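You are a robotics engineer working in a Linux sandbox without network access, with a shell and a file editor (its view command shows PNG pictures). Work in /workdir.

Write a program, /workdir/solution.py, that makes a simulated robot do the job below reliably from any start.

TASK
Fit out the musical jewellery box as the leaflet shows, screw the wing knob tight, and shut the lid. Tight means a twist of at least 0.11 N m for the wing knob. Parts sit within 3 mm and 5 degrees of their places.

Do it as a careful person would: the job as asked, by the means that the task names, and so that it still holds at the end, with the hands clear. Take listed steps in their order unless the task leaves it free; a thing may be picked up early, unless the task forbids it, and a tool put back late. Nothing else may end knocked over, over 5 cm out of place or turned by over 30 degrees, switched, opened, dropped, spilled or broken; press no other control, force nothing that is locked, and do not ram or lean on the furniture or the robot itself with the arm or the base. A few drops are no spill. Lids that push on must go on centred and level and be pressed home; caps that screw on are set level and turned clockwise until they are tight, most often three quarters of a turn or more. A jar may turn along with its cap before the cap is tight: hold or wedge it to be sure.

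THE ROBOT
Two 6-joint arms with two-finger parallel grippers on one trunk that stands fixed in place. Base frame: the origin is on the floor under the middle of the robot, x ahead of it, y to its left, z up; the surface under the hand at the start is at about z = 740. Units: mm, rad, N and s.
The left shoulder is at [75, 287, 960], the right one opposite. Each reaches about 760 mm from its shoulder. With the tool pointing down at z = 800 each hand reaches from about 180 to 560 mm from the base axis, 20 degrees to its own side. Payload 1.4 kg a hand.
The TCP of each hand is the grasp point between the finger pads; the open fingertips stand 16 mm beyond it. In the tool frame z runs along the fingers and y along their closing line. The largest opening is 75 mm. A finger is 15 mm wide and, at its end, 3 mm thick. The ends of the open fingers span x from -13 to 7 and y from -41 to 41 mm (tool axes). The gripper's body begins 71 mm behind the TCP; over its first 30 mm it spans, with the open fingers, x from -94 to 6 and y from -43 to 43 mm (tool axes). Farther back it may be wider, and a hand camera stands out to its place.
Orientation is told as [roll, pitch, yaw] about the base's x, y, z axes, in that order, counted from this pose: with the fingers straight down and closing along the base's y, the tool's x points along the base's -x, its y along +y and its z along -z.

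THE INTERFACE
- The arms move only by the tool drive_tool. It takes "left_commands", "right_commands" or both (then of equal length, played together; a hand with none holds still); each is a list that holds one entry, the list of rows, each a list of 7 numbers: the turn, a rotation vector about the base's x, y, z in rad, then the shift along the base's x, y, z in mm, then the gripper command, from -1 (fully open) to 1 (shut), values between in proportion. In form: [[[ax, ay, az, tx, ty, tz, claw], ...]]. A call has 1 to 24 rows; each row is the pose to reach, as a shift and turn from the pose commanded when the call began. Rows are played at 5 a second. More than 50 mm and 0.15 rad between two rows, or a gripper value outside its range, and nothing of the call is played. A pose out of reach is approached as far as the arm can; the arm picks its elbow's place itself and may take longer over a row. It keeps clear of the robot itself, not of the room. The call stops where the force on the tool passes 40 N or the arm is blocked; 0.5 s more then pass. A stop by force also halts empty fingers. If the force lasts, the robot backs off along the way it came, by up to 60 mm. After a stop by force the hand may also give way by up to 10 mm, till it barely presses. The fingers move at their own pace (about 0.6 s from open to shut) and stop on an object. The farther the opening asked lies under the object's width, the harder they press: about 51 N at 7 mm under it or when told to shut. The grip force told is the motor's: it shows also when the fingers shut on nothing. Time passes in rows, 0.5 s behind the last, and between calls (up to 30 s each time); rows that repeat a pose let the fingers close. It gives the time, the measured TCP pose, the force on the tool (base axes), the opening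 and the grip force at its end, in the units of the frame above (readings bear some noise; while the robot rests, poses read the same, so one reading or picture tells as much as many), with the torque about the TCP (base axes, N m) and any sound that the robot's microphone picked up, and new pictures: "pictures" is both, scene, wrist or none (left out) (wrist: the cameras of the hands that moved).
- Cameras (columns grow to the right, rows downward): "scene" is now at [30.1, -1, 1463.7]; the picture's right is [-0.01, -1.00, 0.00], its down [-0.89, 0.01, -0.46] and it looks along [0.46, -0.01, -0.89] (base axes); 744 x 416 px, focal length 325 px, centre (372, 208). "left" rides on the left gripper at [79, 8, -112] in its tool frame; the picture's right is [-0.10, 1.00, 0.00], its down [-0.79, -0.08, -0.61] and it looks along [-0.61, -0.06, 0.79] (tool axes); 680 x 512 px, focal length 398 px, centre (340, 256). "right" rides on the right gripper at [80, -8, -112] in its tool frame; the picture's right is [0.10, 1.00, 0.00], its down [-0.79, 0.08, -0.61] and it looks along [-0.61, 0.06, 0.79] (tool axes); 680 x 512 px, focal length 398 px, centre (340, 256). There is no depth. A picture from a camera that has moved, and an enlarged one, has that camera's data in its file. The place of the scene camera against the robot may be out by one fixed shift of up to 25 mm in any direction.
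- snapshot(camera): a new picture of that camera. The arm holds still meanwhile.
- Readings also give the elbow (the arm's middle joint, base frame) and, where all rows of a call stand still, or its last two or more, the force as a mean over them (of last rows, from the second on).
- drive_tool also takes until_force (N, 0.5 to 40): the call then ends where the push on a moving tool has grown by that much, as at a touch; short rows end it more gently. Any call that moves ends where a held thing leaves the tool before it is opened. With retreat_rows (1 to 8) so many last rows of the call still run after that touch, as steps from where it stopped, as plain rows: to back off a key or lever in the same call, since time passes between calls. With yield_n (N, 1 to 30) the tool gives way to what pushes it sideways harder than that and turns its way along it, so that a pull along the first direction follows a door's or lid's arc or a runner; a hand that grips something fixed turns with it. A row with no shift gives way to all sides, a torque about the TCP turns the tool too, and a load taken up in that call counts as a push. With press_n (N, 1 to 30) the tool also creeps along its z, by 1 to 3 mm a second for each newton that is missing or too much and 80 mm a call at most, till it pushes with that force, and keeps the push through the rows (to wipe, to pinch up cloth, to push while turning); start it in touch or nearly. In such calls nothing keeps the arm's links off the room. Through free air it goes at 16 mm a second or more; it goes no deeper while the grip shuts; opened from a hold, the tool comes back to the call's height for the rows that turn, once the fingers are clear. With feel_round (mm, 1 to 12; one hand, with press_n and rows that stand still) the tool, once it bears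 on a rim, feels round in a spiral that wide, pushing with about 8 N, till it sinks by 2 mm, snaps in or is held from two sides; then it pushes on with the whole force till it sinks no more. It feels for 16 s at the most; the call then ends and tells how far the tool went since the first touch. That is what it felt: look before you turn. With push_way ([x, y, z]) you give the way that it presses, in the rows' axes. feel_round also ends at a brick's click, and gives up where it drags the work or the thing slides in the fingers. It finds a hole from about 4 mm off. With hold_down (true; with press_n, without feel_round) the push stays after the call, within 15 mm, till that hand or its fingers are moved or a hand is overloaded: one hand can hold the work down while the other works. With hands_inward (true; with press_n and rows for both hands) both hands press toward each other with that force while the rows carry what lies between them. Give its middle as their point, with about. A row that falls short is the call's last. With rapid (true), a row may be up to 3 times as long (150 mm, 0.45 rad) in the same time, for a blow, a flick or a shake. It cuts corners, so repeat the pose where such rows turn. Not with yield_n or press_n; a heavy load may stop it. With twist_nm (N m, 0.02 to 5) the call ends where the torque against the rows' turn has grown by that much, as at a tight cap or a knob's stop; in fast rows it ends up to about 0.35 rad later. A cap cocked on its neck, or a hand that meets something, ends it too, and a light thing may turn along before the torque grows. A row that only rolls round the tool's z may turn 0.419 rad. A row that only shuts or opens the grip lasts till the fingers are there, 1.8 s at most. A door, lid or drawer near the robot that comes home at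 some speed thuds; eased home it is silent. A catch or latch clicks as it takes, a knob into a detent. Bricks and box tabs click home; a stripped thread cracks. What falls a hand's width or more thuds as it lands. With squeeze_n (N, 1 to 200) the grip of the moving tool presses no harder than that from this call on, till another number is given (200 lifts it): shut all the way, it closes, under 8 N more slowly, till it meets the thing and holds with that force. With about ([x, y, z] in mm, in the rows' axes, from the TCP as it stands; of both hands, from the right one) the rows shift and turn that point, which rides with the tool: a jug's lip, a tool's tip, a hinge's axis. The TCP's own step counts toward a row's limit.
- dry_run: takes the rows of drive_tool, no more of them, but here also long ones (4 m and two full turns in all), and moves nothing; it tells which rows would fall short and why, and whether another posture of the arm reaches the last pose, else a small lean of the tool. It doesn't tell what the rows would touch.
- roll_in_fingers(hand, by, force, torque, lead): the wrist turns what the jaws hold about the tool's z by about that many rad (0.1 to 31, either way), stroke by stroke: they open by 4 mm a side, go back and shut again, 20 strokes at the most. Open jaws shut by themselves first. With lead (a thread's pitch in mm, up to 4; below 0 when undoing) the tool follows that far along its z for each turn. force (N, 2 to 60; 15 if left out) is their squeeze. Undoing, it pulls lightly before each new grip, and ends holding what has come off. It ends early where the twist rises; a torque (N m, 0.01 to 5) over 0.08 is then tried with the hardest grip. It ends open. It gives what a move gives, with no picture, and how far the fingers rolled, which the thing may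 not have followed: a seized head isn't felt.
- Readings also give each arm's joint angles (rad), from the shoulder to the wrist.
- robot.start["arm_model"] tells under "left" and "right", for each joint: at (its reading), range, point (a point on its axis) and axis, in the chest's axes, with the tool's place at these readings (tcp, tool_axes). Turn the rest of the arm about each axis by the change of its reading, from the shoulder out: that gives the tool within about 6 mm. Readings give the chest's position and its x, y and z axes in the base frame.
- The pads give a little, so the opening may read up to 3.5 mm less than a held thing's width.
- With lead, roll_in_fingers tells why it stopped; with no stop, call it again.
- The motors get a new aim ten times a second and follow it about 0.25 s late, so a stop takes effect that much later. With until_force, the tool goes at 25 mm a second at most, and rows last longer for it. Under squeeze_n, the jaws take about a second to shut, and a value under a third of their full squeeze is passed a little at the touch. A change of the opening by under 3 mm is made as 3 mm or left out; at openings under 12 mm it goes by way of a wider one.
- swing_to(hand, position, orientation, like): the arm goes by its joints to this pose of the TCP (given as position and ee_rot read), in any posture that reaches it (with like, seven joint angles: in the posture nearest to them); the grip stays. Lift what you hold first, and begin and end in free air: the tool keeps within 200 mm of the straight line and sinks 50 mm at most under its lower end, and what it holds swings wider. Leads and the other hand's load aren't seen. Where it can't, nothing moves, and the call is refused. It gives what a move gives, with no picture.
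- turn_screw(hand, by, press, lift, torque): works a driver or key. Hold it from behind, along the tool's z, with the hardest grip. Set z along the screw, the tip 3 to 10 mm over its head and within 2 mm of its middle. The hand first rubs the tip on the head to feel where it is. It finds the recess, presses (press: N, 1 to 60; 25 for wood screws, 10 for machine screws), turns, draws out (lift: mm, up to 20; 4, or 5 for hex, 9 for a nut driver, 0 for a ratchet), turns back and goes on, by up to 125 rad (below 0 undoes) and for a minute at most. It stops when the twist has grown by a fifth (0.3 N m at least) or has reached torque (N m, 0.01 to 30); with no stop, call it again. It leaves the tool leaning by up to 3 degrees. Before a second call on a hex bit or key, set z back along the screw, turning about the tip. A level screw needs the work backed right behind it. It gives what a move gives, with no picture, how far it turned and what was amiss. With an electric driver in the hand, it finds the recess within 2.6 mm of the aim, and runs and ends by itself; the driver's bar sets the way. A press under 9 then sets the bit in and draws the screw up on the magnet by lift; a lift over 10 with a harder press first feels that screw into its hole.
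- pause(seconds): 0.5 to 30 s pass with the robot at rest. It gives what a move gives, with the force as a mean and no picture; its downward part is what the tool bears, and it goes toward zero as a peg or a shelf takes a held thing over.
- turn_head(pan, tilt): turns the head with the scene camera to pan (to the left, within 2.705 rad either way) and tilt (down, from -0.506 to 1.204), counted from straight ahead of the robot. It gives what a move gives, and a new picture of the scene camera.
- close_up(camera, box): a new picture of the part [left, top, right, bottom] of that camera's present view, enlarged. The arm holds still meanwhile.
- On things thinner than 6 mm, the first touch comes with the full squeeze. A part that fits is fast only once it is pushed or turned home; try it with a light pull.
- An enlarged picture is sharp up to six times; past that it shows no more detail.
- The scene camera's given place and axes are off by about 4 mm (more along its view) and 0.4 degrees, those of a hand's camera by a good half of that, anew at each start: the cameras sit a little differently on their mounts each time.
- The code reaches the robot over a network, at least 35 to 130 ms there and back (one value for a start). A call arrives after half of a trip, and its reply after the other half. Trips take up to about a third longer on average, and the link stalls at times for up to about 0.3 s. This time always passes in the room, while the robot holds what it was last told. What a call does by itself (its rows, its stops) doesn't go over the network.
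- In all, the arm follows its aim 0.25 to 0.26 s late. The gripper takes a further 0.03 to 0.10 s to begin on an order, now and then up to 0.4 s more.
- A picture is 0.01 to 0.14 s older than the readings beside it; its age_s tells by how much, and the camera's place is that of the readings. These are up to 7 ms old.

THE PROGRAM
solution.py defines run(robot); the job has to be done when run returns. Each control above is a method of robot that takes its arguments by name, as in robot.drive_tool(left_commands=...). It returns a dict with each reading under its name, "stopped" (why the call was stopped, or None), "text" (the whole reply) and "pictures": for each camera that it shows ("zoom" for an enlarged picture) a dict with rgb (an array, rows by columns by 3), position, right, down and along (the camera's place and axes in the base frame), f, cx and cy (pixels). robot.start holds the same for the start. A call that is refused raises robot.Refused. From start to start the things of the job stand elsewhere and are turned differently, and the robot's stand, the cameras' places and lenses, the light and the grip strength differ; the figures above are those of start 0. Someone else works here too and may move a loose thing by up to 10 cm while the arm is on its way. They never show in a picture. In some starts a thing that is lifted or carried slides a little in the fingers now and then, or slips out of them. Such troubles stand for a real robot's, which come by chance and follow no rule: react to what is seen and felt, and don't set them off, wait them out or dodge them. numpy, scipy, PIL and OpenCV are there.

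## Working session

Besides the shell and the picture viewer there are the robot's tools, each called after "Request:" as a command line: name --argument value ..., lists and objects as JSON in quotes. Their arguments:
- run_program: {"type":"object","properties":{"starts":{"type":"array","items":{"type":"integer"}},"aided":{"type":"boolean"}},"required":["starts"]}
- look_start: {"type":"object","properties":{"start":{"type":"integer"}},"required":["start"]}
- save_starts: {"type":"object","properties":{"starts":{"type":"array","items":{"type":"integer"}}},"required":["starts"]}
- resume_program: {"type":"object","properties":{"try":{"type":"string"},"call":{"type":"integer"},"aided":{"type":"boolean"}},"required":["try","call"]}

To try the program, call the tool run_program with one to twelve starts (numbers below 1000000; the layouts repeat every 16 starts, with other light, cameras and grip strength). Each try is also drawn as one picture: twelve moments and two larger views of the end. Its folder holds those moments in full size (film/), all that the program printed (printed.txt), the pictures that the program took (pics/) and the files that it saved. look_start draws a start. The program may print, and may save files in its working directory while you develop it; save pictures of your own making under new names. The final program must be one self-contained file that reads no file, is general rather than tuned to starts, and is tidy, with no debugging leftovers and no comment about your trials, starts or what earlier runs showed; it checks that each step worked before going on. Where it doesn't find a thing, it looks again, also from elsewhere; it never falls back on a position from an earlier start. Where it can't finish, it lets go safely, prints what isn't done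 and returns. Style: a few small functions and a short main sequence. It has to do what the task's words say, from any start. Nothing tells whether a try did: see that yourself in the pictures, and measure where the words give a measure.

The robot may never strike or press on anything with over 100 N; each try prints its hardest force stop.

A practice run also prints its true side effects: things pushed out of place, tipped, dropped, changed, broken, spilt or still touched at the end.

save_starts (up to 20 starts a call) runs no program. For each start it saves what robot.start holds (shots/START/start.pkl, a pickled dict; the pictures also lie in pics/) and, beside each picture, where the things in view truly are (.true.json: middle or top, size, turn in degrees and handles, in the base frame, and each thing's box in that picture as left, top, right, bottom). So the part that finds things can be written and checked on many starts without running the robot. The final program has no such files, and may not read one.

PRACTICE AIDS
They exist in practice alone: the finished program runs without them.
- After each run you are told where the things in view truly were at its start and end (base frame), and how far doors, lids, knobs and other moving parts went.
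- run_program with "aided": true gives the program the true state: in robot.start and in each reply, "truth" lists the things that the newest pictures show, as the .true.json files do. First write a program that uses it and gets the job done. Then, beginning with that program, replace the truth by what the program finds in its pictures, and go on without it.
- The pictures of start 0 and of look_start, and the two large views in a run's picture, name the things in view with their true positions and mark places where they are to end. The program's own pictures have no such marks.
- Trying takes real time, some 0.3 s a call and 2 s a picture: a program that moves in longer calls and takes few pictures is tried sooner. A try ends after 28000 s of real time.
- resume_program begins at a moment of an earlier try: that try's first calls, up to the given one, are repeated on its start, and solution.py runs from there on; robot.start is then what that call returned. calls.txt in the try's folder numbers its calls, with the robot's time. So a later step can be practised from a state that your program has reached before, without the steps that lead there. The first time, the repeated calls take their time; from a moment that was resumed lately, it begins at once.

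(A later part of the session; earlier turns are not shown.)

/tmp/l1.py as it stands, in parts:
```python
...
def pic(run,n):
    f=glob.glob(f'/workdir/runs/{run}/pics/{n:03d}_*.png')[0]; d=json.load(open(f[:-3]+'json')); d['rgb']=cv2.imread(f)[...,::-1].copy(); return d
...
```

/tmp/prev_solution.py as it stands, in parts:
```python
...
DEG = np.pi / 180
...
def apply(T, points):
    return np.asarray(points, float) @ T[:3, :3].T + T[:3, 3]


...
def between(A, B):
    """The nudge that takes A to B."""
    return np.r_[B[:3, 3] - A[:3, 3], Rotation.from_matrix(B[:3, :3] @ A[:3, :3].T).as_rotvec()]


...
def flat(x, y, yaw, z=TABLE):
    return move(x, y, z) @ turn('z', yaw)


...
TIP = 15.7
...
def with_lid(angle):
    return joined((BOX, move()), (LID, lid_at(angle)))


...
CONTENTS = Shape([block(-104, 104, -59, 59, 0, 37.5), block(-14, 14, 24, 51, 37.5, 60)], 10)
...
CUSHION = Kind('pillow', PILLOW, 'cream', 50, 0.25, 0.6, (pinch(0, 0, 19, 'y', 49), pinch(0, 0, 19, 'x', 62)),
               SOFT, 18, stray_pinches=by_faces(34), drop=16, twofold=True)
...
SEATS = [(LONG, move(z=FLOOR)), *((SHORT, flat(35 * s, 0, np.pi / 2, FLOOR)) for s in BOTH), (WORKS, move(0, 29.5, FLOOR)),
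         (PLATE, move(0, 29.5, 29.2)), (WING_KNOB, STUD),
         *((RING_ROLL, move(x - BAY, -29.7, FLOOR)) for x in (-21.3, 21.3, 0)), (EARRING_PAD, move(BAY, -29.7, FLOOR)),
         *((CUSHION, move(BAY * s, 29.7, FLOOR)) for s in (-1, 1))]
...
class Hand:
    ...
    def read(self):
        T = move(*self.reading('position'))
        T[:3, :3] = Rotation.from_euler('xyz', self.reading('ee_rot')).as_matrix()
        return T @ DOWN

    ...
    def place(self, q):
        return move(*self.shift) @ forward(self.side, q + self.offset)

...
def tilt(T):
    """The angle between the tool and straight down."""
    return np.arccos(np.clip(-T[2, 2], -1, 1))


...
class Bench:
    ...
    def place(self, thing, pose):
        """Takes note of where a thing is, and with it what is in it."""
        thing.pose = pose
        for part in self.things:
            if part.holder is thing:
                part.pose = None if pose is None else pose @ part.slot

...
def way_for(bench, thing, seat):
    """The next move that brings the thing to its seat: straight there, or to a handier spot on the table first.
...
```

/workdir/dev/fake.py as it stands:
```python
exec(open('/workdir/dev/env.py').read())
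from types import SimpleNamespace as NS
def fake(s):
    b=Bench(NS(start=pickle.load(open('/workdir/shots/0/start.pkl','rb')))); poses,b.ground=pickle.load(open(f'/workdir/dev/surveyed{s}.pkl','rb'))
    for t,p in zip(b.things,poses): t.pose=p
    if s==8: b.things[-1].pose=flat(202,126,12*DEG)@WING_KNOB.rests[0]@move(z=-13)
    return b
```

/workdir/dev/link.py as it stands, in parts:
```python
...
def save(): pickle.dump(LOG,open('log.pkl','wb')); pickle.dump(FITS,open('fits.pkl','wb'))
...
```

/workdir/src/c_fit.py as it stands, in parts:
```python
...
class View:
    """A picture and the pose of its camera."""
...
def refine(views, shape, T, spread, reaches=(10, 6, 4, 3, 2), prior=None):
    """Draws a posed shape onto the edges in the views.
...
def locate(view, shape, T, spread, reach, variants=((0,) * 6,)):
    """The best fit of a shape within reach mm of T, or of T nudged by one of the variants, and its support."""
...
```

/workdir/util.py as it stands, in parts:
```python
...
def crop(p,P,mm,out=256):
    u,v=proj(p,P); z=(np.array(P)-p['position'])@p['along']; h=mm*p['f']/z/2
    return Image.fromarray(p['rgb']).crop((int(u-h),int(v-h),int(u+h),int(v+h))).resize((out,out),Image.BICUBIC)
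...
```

View /tmp/m.png

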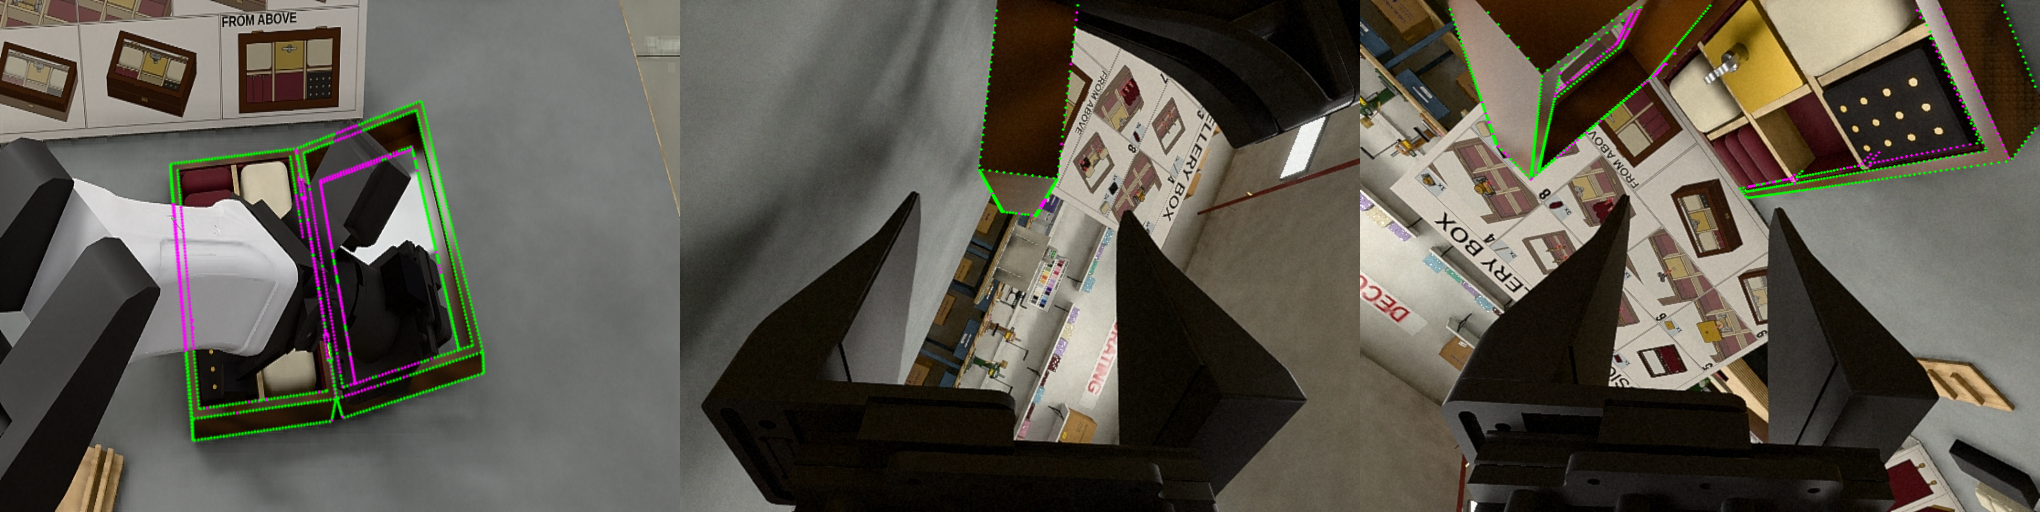

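```bash
cd /workdir; cat > /tmp/l2.py <<'EOF'
exec(open('/tmp/l1.py').read().split("p=lid_plan")[0])
v=View(pic(run,1161)); v.blockers=[(CONTENTS,B0,0)]
sp=20*np.array([0.8,0.8,0.8,0.002,0.002,0.002])
T,s=locate(v,with_lid(163*DEG),B0,sp,20); print(s,dd(between(B0,T)))
for a in range(155,172,2):
    M,s=refine([v],with_lid(a*DEG),T,sp,(6,4,3,2,2),B0)[:2]; print(a,round(s,3),dd(between(B0,M)))
EOF
cat > /tmp/p1.py <<'EOF'
exec(open('/workdir/dev/fake.py').read())
def note(*a): print(*a)
b=fake(13); B=b.box.pose=flat(294,-146,-88*DEG)
for kind,seat in SEATS[:-1]:
    t=[t for t in b.things if t.kind is kind and t.holder is not b.box][0]; t.holder,t.slot,t.pose=b.box,seat,B@seat
k=next(t for t in b.things if t.kind is CUSHION and t.holder is None)
for x,y,yaw in ((164,-298,73),(174,-298,73),(158,-298,73),(164,-298,30),(164,-298,120),(164,-400,73),(164,250,73)):
    k.pose=flat(x,y,yaw*DEG); t0=time.time()
    def note(*a): pass
    pick,meet,put=way_for(b,k,SEATS[-1][1])
    print(x,y,yaw,'NONE' if pick is None else '%s cost %.1f w%g tilt%d tips %s cam %s %s'%(pick.hand.side[0],pick.cost,pick.width,tilt(pick.place@pick.askew)/DEG,apply(pick.askew,(0,0,TIP)).round(),(pick.place@pick.askew@pick.hand.mount)[:3,3].round(),put and round(put.place[2,3])),'%.0fs'%(time.time()-t0),flush=True)
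EOF
(OMP_NUM_THREADS=1 timeout 500 python3 /tmp/l2.py > /tmp/a0 2>&1 & OMP_NUM_THREADS=1 timeout 500 python3 /tmp/p1.py >/tmp/a1 2>&1; wait); cat /tmp/a0 /tmp/a1; sed -n 1,200p src/c_fit.py
```

```text
box [501.79 -25.29] -174.66438981452882
0.6931248697065568 [514.13 -38.69 726.98] -172.6849243188725
0.7245583650132915 [ 4.32 15.38 -8.65 -0.87  1.17 -2.25]
155 0.165 [-5.92 16.08 -8.51 -0.72  0.99 -1.61]
157 0.197 [ 1.29 17.28 -7.39 -0.19  1.23 -2.06]
159 0.247 [-3.45 17.59 -0.75  1.27  0.3  -1.66]
161 0.68 [-8.79 14.34 -4.89  1.04  1.83 -2.05]
163 0.722 [ 4.32 15.38 -8.64 -0.87  1.17 -2.25]
165 0.428 [ -2.55  12.95 -10.36  -2.62   0.48  -1.87]
167 0.172 [-5.56 13.53 -4.33 -0.22  0.16 -1.6 ]
169 0.1 [-3.18 14.41 -6.95 -0.72  0.33 -1.07]
171 0.092 [-2.7  11.46 -8.69 -1.24  0.85 -1.98]
164 -298 73 NONE 7s
174 -298 73 r cost 4.3 w62 tilt25 tips [  0. -18.  22.] cam [ 170. -306.  911.] 740 24s
158 -298 73 NONE 7s
164 -298 30 NONE 6s
164 -298 120 NONE 7s
164 -400 73 r cost 10.6 w62 tilt10 tips [ -0. -18.  20.] cam [ 124. -397.  899.] 746 30s
164 250 73 l cost 31.3 w62 tilt35 tips [ -0. -12.  22.] cam [183. 254. 912.] 740 62s


# ---------------------------------------------------------------- fitting shapes to pictures

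UNSEEN = 0.2  # the edge strength that is assumed where nothing can be seen


class View:
    """A picture and the pose of its camera."""

    def __init__(self, picture):
        self.rgb, self.f = picture['rgb'], picture['f']
        self.centre = np.array([picture['cx'], picture['cy']]) - 0.5
        self.size = np.array(self.rgb.shape[1::-1])
        self.pose = move(*picture['position'])
        self.pose[:3, :3] = Rotation.from_matrix(np.c_[picture['right'], picture['down'], picture['along']]).as_matrix()
        self.tone = cv2.GaussianBlur(np.log(self.rgb.astype(np.float32) + 20), (0, 0), 0.7)
        self.blockers, self.mask = [], np.ones(self.rgb.shape[:2], bool)

    @property
    def eye(self):
        return self.pose[:3, 3]

    def project(self, points):
        p = apply(inv(self.pose), points)
        return self.centre + self.f * p[..., :2] / np.maximum(p[..., 2:], 1)

    def on_level(self, pixels, z):
        rays = np.c_[(np.reshape(pixels, (-1, 2)) - self.centre) / self.f, np.ones(np.size(pixels) // 2)]
        rays = rays @ self.pose[:3, :3].T
        return self.eye + rays * (z - self.eye[2]) / rays[:, 2:]

    def shows(self, points, border=4):
        uv = self.project(points)
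        seen = ((uv > border) & (uv < self.size - 1 - border)).all(1) & ((points - self.eye) @ self.pose[:3, 2] > 20)
        seen[seen] = self.mask[tuple(uv[seen].astype(int).T[::-1])]
        for shape, T, margin in self.blockers:
            seen[seen] = ~shape.hides(apply(inv(T), self.eye), apply(inv(T), points[seen]), margin)
        return seen

    def silhouette(self, shape, T):
        covered = np.zeros(self.mask.shape, np.uint8)
        for solid in shape.solids:
            cv2.fillConvexPoly(covered, cv2.convexHull(self.project(apply(T, solid)).astype(np.int32)), 1)
        return covered > 0

    def sample(self, uv):
        uv = uv.astype(np.float32)
        return cv2.remap(self.tone, uv[..., 0], uv[..., 1], cv2.INTER_LINEAR, borderMode=cv2.BORDER_REPLICATE)


def contrast(step):
    """How much two neighbouring tones differ; a change of hue counts more than one of brightness."""
    grey = step.mean(-1, keepdims=True)
    return np.sqrt(grey[..., 0] ** 2 + 3 * ((step - grey) ** 2).sum(-1))


def outline(view, shape, T):
    """The edge points of a posed shape that the view shows: numbers, places, pixels and outward unit normals."""
    index = shape.edges(apply(inv(T), view.eye))
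    index = index[view.shows(apply(T, shape.points[index]))]
    points = apply(T, shape.points[index])
    uv = view.project(points)
    tangent, outward = (view.project(points + 0.1 * way[index] @ T[:3, :3].T) - uv for way in (shape.along, shape.n1 + shape.n2))
    normal = tangent[:, ::-1] * (1, -1) / (np.linalg.norm(tangent, axis=1, keepdims=True) + 1e-9)
    return index, points, uv, np.copysign(1, (normal * outward).sum(1, keepdims=True)) * normal


def visible(view, shape, T):
    """The share of a posed shape's edges that the view shows."""
    return len(outline(view, shape, T)[0]) / len(shape.edges(apply(inv(T), view.eye)))


def rarity(normal):
    """Weights, of mean one, that give the few edges in an odd direction their say."""
    sector = np.round(np.arctan2(normal[:, 1], normal[:, 0]) * 8 / np.pi).astype(int) % 8
    counts = np.bincount(sector, minlength=8)
    weight = (counts + np.roll(counts, 1) + np.roll(counts, -1) + 0.03 * len(normal))[sector] ** -0.7
    return sector, weight / weight.mean()


def edge_profiles(view, uv, normal, reach):
    """Edge strength, from 0 to 1, at whole pixels along each normal."""
    offsets = np.arange(-reach - 2, reach + 3)
    line = uv[:, None] + offsets[:, None] * normal[:, None]
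    side = (normal[:, ::-1] * (1, -1))[:, None]
    tones = [view.sample(line + k * side) for k in (-1.5, 0, 1.5)]
    mean = sum(tones) / 3
    across = contrast(mean[:, 2:] - mean[:, :-2]) / 2
    along = contrast(tones[2] - tones[0])[:, 1:-1] / 3
    strength = np.maximum(across - 0.8 * along - 0.006, 0)
    return strength / (strength + 0.03), across


def match_edges(view, uv, normal, reach):
    """For each point, the offset along its normal to the likeliest edge, and how sure that edge is."""
    strength, across = edge_profiles(view, uv, normal, reach)
    peak = (across[:, 1:-1] >= across[:, 2:]) & (across[:, 1:-1] > across[:, :-2])
    offsets = np.arange(-reach, reach + 1)
    merit = peak * strength[:, 1:-1] * np.exp(-0.5 * (offsets / (0.7 * reach)) ** 2)
    best, rows = merit.argmax(1), np.arange(len(uv))
    a, b, c = (across[rows, best + k] for k in range(3))
    fine = np.clip(0.5 * (a - c) / (a - 2 * b + c - 1e-9), -0.5, 0.5)
    return offsets[best] + fine, (peak * strength[:, 1:-1])[rows, best]


def refine(views, shape, T, spread, reaches=(10, 6, 4, 3, 2), prior=None):
    """Draws a posed shape onto the edges in the views.

    spread is the prior's doubt in mm and rad and, where a seventh is given, the pixels by which blur may swell the outline.
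    Gives the pose, the share of its outline that is borne out, and the pose's information matrix."""
    prior = T if prior is None else prior
    belief = np.diag(1 / np.r_[spread, 1e-4][:7] ** 2)
    support, information = 0.0, belief
    for reach in reaches:
        rows, offsets, sure = [], [], []
        for view in views:
            _, points, uv, normal = outline(view, shape, T)
            if len(uv):
                offset, weight = match_edges(view, uv, normal, reach)
                local = apply(inv(view.pose), points)
                slope = np.c_[normal, -(normal * local[:, :2]).sum(1) / local[:, 2]] * view.f / local[:, 2:]
                slope = slope @ view.pose[:3, :3].T
                rows.append(np.c_[slope, np.cross(points - T[:3, 3], slope), np.ones(len(uv))])
                offsets.append(offset)
                sure.append(weight * rarity(normal)[1])
        if sum(map(len, rows)) < 10:
            return T, 0.0, belief[:6, :6]
        rows, offsets, sure = np.vstack(rows), np.concatenate(offsets), np.concatenate(sure)
        d, back = np.zeros(7), np.r_[between(T, prior), 0]
        for scale in reach * np.array([0.7, 0.45, 0.3, 0.22]):
            weight = sure / (1 + ((offsets - rows @ d) / scale) ** 2) ** 2 / max(1.0, 2 * scale) ** 2
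            information = belief + rows.T @ (rows * weight[:, None])
            d = np.linalg.solve(information, rows.T @ (weight * offsets) + belief @ back)
        support = float(np.mean(sure * np.exp(-0.5 * (offsets - rows @ d) ** 2)))
        T = nudge(T, d[:6])
    return T, support, information[:6, :6]


def edge_maps(tone):
    """Edge strength, from 0 to 1, across each of eight directions."""
    gy, gx = np.gradient(tone, axis=(0, 1))
    slopes = np.array([contrast(gx * np.cos(a) + gy * np.sin(a)) for a in np.arange(8) * np.pi / 8], np.float32)
    maps = np.maximum(slopes - np.roll(slopes, 4, 0) - 0.006, 0)
    return maps / (maps + 0.04)


def slide_onto(view, shape, T, reach, turns=(0.0,), grain=1.2, keep=3):
    """The best few poses among those that are T slid across the view and turned about the vertical."""
    poses = [nudge(T, np.array([0, 0, 0, 0, 0, angle])) for angle in turns]
    drawn = [(M, *outline(view, shape, M)[1:]) for M in poses]
    drawn = [item for item in drawn if len(item[1]) > 10]
    if not drawn:
        return []
    scale = view.f / np.mean([apply(inv(view.pose), points)[:, 2].mean() for _, points, _, _ in drawn])
    cell = max(1.0, grain * scale)
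    n = int(np.ceil(reach * scale / cell))
    spanned = np.vstack([uv for _, _, uv, _ in drawn])
    corner = spanned.min(0) - (n + 2) * cell
    grid = corner + cell * np.moveaxis(np.indices((np.ptp(spanned, axis=0) / cell).astype(int) + 2 * n + 6), 0, -1)
    grid = grid.transpose(1, 0, 2).astype(np.float32)
    tone = cv2.remap(cv2.GaussianBlur(view.tone, (0, 0), 0.45 * cell), grid, None, cv2.INTER_LINEAR)
    seen = ndimage.minimum_filter(cv2.remap(view.mask.astype(np.uint8), grid, None, cv2.INTER_NEAREST), 5) > 0
    windows = sliding_window_view(np.where(seen, edge_maps(tone), UNSEEN), (2 * n + 1, 2 * n + 1), (1, 2))
    found = []
    for M, _, uv, normal in drawn:
        thin = 1 + len(uv) // 300
        col, row = (np.round((uv[::thin] - corner) / cell).astype(int) - n).T
        sector, weight = rarity(normal[::thin])
        score = np.average(windows[sector, row, col], axis=0, weights=weight)
        for r, c in np.argwhere((score == ndimage.maximum_filter(score, 5)) & (score > 0.75 * score.max())):
            found.append((score[r, c], move(*view.pose[:3, :2] @ (c - n, r - n) * cell / scale) @ M))
    return [M for _, M in sorted(found, key=lambda item: -item[0])[:keep]]


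def locate(view, shape, T, spread, reach, variants=((0,) * 6,)):
    """The best fit of a shape within reach mm of T, or of T nudged by one of the variants, and its support."""
    def best(guesses):
        rough = sorted((refine([view], shape, M, spread, (9, 6, 4), T) for M in guesses), key=lambda fit: -fit[1])
        return max((refine([view], shape, M, spread, (4, 3, 2, 2), T) for M, _, _ in rough[:3]), key=lambda fit: fit[1])

    grain = max(0.8, shape.radius / 60)
    starts = [nudge(T, np.array(d)) for d in variants]
    fit = best([T] + [M for start in starts for M in slide_onto(view, shape, start, reach, grain=grain, keep=2)])
    for _ in range(3):
        rival = best(neighbours(view, shape, fit[0], fit[2])) if fit[1] else fit
        if rival[1] < fit[1] + 0.01:
            break
        fit = rival
    return fit[:2]


def neighbours(view, shape, T, information):
    """Poses that put the outline some pixels away, since a fit may have caught on an edge next to the right one."""
    _, points, uv, normal = outline(view, shape, T)
    units = np.array([1, 1, 1, *[1 / shape.radius] * 3])
    for way in np.linalg.eigh(information * units * units[:, None])[1].T * units:
        moved = view.project(apply(nudge(T, way) @ inv(T), points)) - uv
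        size = min(1 / (np.sqrt(np.mean((moved * normal).sum(1) ** 2)) + 1e-6), 0.012 * shape.radius + 0.2)
        yield from (nudge(T, pixels * size * way) for pixels in (-12, -5, 5, 12))
```

```bash
cd /workdir && cmp solution.py old/final_061.py && echo same && wc -l solution.py && python3 -c "import solution; print('imports')" && ls -d */ | head -50 && ls -d *061* 2>/dev/null; find . -maxdepth 2 -name '*061*' | head -30
```

```text
same
2494 solution.py
imports
d0/
dev/
old/
pics/
runs/
shots/
src/
start0/
./runs/061_start191
./runs/061_start185
./runs/061_start190
./runs/061_start184
./runs/061_start188
./runs/061_start192
./runs/061_start182
./runs/061_start186
./runs/061_start193
./runs/061_start189
./runs/061_start187
./runs/061_start183
./old/final_061.py
./old/src_061
```

```bash
cd /workdir/runs && ls 061_start184 061_start184/film && for s in 182 183 184 185 186 187 188 189 190 191 192 193; do echo "== $s"; tail -n 4 061_start$s/printed.txt | cut -c1-220; done
```

```text
061_start184:
calls.txt
film
film.png
pics
printed.txt
solution.py

061_start184/film:
00_0s.png
01_72s.png
02_159s.png
03_253s.png
04_474s.png
05_658s.png
06_903s.png
07_1114s.png
08_1527s.png
09_1890s.png
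10_2346s.png
11_2422s.png
== 182
no hands can shut the lid
no hands can shut the lid
no hands can shut the lid
not done: shut the lid, put the box back
== 183
the fingers missed the wing knob
done
== 184
the cover has slipped out
the ring roll does not go in
done
== 185
done
== 186
the fingers missed the wing knob
the ring roll is not where it was
done
== 187
the ring roll does not go in
the ring roll does not go in
the ring roll is not where it was
done
== 188
the fingers missed the short divider
done
== 189
no hand can take the pillow
no hand can take the pillow
no hand can take the pillow
not done: fit the pillow, shut the lid, put the box back
== 190
the wing knob does not go in
done
== 191
the fingers missed the short divider
done
== 192
the fingers do not get down to the ring roll
the ring roll does not go in
the ring roll does not go in
done
== 193
the long divider does not go in
done
```

```bash
cd /workdir && grep -nE "open\(|np\.load|imread|imwrite|pickle|truth|\.save\(|aided" solution.py | head; echo ---; grep -n "^import\|^from" solution.py; echo ---; sed -n '/^def run/,$p' solution.py; echo ---; grep -n "#" solution.py | grep -iE "start [0-9]|trial|earlier run|debug|todo" | head
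```

```text
---
1:from dataclasses import dataclass, replace
2:from functools import cache, partial
3:from itertools import islice, pairwise, product, takewhile
5:import cv2
6:import numpy as np
7:from numpy.lib.stride_tricks import sliding_window_view
8:from scipy import ndimage
9:from scipy.spatial import ConvexHull, KDTree
10:from scipy.spatial.distance import cdist
11:from scipy.spatial.transform import Rotation
---
def run(robot):
    bench, todo = Bench(robot), list(steps())
    while todo and attempt(bench, todo[0][1]):
        todo.pop(0)
    attempt(bench, stand_clear)
    print('not done: ' + ', '.join(name for name, _ in todo) if todo else 'done')
---
```

```bash
cd /workdir && python3 - <<'E'
from PIL import Image, ImageDraw
im=Image.open('runs/061_start184/film.png'); print(im.size)
import glob
print(Image.open(sorted(glob.glob('runs/061_start184/film/*'))[-1]).size)
E
```

```text
(1280, 1000)
(640, 400)
```

View /workdir/runs/061_start184/film.png

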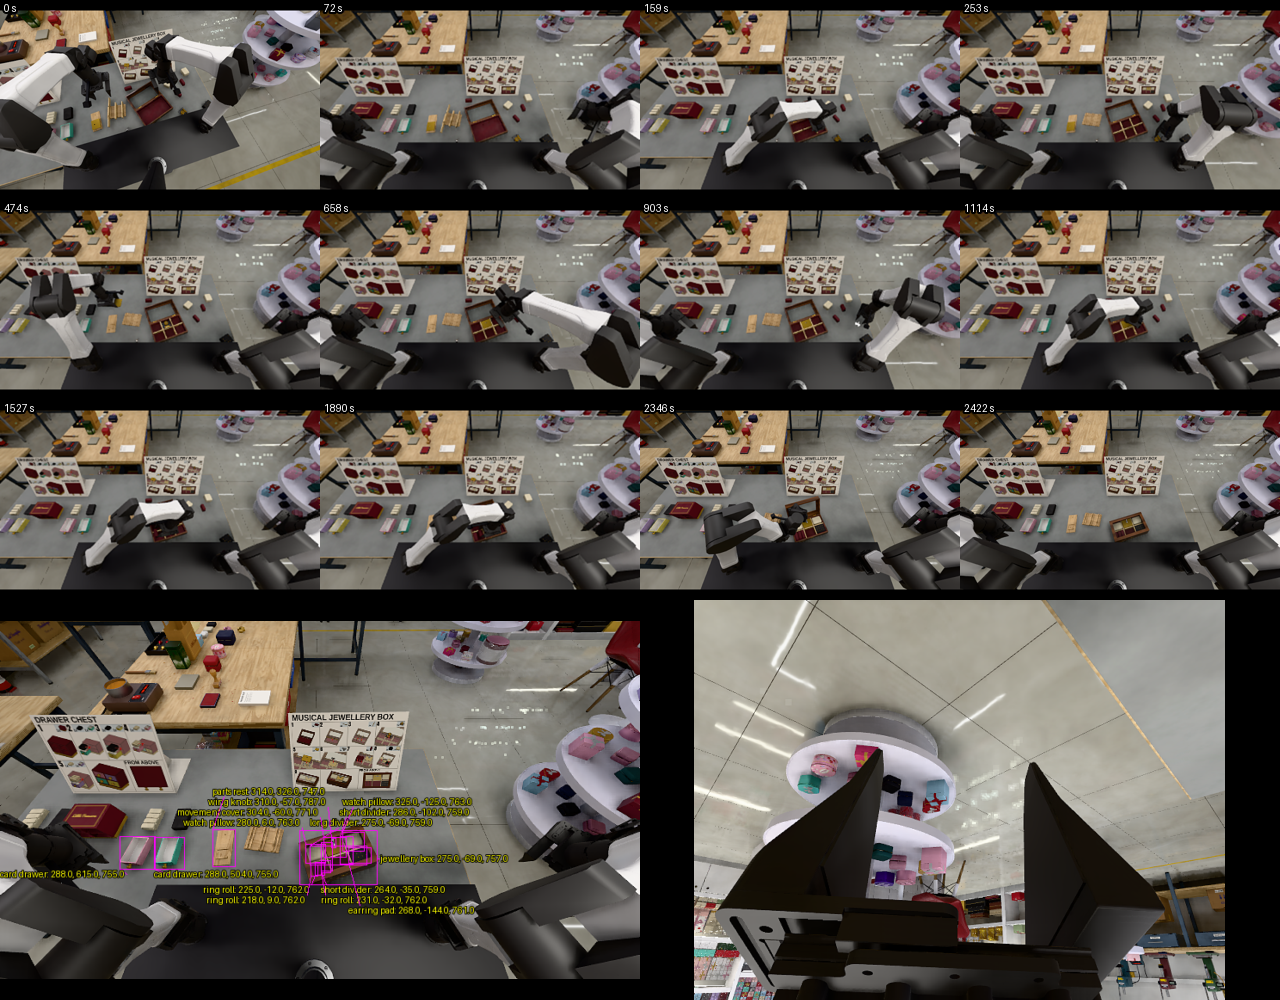

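```bash
cd /workdir && python3 - <<'E'
from PIL import Image, ImageDraw
import glob
W,H=520,260
out=Image.new('RGB',(W*3,H*4))
for i,s in enumerate(range(182,194)):
    f=sorted(glob.glob(f'runs/061_start{s}/film/*'))[-1]
    im=Image.open(f).convert('RGB').crop((120,130,520,330)).resize((W,H),Image.LANCZOS)
    ImageDraw.Draw(im).text((4,4),str(s),fill=(255,255,0))
    out.paste(im,((i%3)*W,(i//3)*H))
out.save('/tmp/ends.png')
E
for s in 182 183 184 185 186 187 188 189 190 191 192 193; do cmp -s solution.py runs/061_start$s/solution.py && echo -n "$s same; "; done; echo; grep -n "0\.11\|TIGHT" solution.py | head
```

```text
182 same; 183 same; 184 same; 185 same; 186 same; 187 same; 188 same; 189 same; 190 same; 191 same; 192 same; 193 same; 
1244:    n = int(max(np.abs(goal - start) / (0.075, 0.07, 0.07, 0.1, 0.1, 0.11))) + 3
2066:TIGHT = 0.17  # N m of twist beyond that of the free-running knob
2097:        if twist > np.median(twists or 0.12) + TIGHT:
```

View /tmp/ends.png

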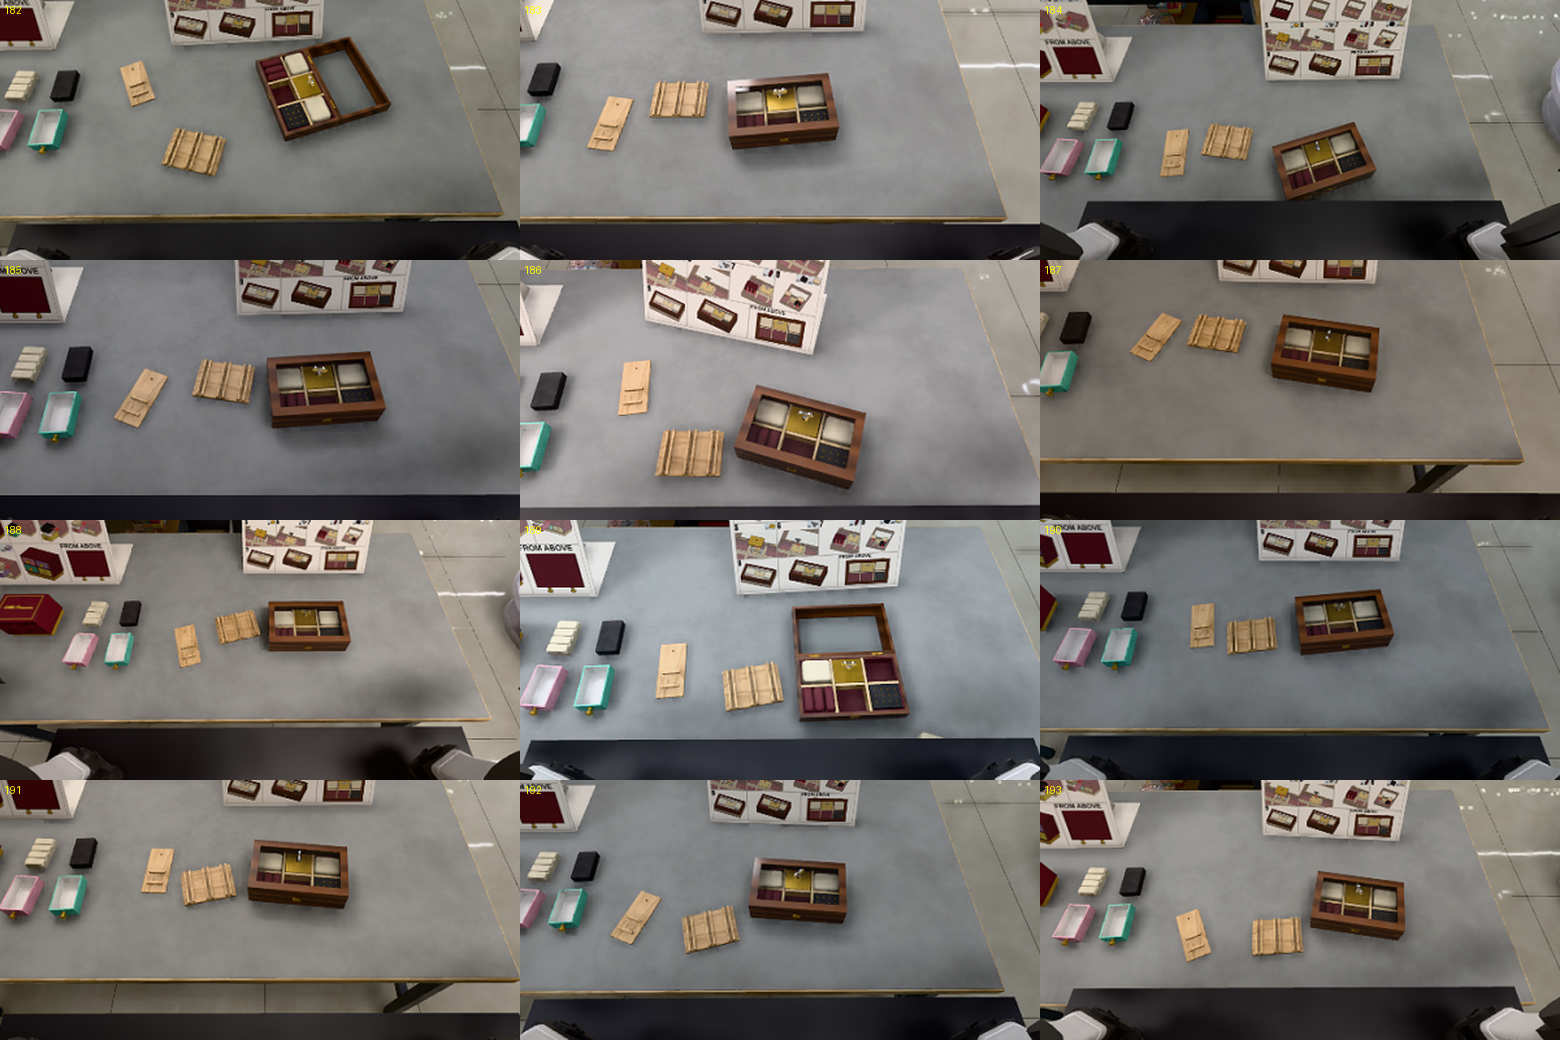

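```bash
cd /workdir && sed -n 2060,2135p solution.py; grep -n "twist\|roll_in" runs/061_start185/calls.txt | head -12 | cut -c1-260; sed -n 400,404p runs/061_start185/calls.txt | cut -c1-260; for s in 182 183 184 185 186 187 188 189 190 191 192 193; do echo "== $s: $(cat runs/061_start$s/printed.txt | tr '\n' ';' | cut -c1-600)"; done
```

```text
            move_on(bench, thing, seat)
    raise Trouble(f'the {kind.name} does not get to its seat')


# ---------------------------------------------------------------- the wing knob

TIGHT = 0.17  # N m of twist beyond that of the free-running knob
ROLLS = np.linspace(0, np.pi, 13)  # the rolls in a stroke at which the twist is read
LAG = 60 * DEG  # how far the wings may trail the fingers and still be taken between them


def spanner(knob, hand, lean):
    """The pose of fingertips that stand over the knob, leaning outward, and the gap that its wings need."""
    gap = 14 + 8 * np.tan(lean)
    T = flat(*knob[:2, 3], bearing(hand, knob), knob[2, 3] + 16 + (gap / 2 - 2) * np.sin(lean))
    return T @ turn('y', -lean) @ DOWN @ move(z=3 - TIP), gap


def stroke_plan(bench, knob):
    """The hand, the lean and the first roll for the easiest half turns of the knob."""
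    def cost(hand, lean, first):
        poses = [spanner(knob.pose, hand, lean)[0] @ turn('z', first + roll) for roll in ROLLS[::2]]
        room = min(leeway(hand.solve(raised(T, height))) for T in poses for height in (-5, 30))
        free = room > 0.03 and all(clearance(T, 44, bench.obstacles(hand, knob)) > 2 for T in poses)
        return (0.1 / room) ** 2 + (lean / 0.25) ** 2 + (norm((hand.pose - knob.pose)[:3, 3]) > 150) if free else np.inf

    plan = min(product(bench.hands, np.radians(range(0, 36, 5)), np.radians((-110, -90, -70))), key=lambda plan: cost(*plan))
    if cost(*plan) == np.inf:
        raise Trouble('no hand can turn the wing knob')
    return plan


def stroke(hand, path, usual):
    """Rolls the tool along the rest of a path, reading the twist; true if that rises by enough over the usual one."""
    for (start, end), twists in zip(pairwise(path), usual):
        hand.follow(np.linspace(start, end, 3)[1:])
        twist = abs(hand.reading('torque') @ hand.read[:3, 2])
        if twist > np.median(twists or 0.12) + TIGHT:
            return True
        twists.append(twist)
    return False


def rehearse(bench, hand, tools):
    """Goes through the poses of a stroke in the air, backward; gives what the joints are off by, against the first pose."""
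    paths = []
    bench.reach(hand, tools()[-1])
    for k in (-1, len(ROLLS) // 2, 0):
        hand.follow(np.linspace(hand.q, hand.solve(raised(tools()[k], 30)), 16)[1:])
        bench.sight(hand, bench.box, 15 if k < 0 else 8)
        paths.append(np.array([hand.solve(T) for T in tools()]))
    shares = np.array([np.interp(ROLLS, ROLLS[::6], row) for row in np.eye(3)[::-1]])
    return (shares[..., None] * paths).sum(0) - paths[-1]


def tighten(bench, knob):
    """Screws the knob down by half turns, its wings loose between the fingers, till it refuses twice or takes the box along."""
    hand, lean, first = stroke_plan(bench, knob)

    def tools():
        return [spanner(knob.pose, hand, lean)[0] @ turn('z', first + roll) for roll in ROLLS]

    hand.grip(44)
    mend, usual = rehearse(bench, hand, tools), [[] for _ in ROLLS]
    for _ in range(30):
        found, support = bench.inspect(hand, knob)
        if support < 0.35:
            knob.lose(knob.pose)
            raise Trouble('the wing knob is not on its stud')
        height = np.clip(knob.slot[2, 3] + 0.3 * (found - knob.pose)[2, 3] - 0.3, 34, 39)
        knob.slot = flat(*knob.slot[:2, 3], heading(inv(bench.box.pose) @ found), height)
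        knob.pose = bench.box.pose @ knob.slot
        if len(knob.refusals) > 1 or any(between(bench.box.pose, before)[5] > 2.5 * DEG for before in knob.refusals):
            hand.rise(30)
            return
        wings = inv(tools()[0]) @ found
400 619.0 s drive_tool
401 619.1 s snapshot
402 620.5 s drive_tool
403 625.8 s drive_tool
404 627.6 s drive_tool
== 182: the lid is not shut;no hands can shut the lid;no hands can shut the lid;no hands can shut the lid;no hands can shut the lid;no hands can shut the lid;no hands can shut the lid;no hands can shut the lid;not done: shut the lid, put the box back;
== 183: the fingers missed the wing knob;done;
== 184: the cover has slipped out;the ring roll does not go in;done;
== 185: done;
== 186: the fingers missed the wing knob;the ring roll is not where it was;done;
== 187: the ring roll does not go in;the ring roll does not go in;the ring roll does not go in;the ring roll is not where it was;done;
== 188: the fingers missed the short divider;done;
== 189: the fingers do not get down to the earring pad;the earring pad is not where it was;the pillow is not where it was;no hand can take the pillow;no hand can take the pillow;the pillow is not where it was;no hand can take the pillow;no hand can take the pillow;no hand can take the pillow;no hand can take the pillow;no hand can take the pillow;not done: fit the pillow, shut the lid, put the box back;
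== 190: the wing knob does not go in;done;
== 191: the fingers missed the short divider;done;
== 192: the fingers do not get down to the ring roll;the ring roll does not go in;the ring roll does not go in;done;
== 193: the long divider does not go in;done;
```

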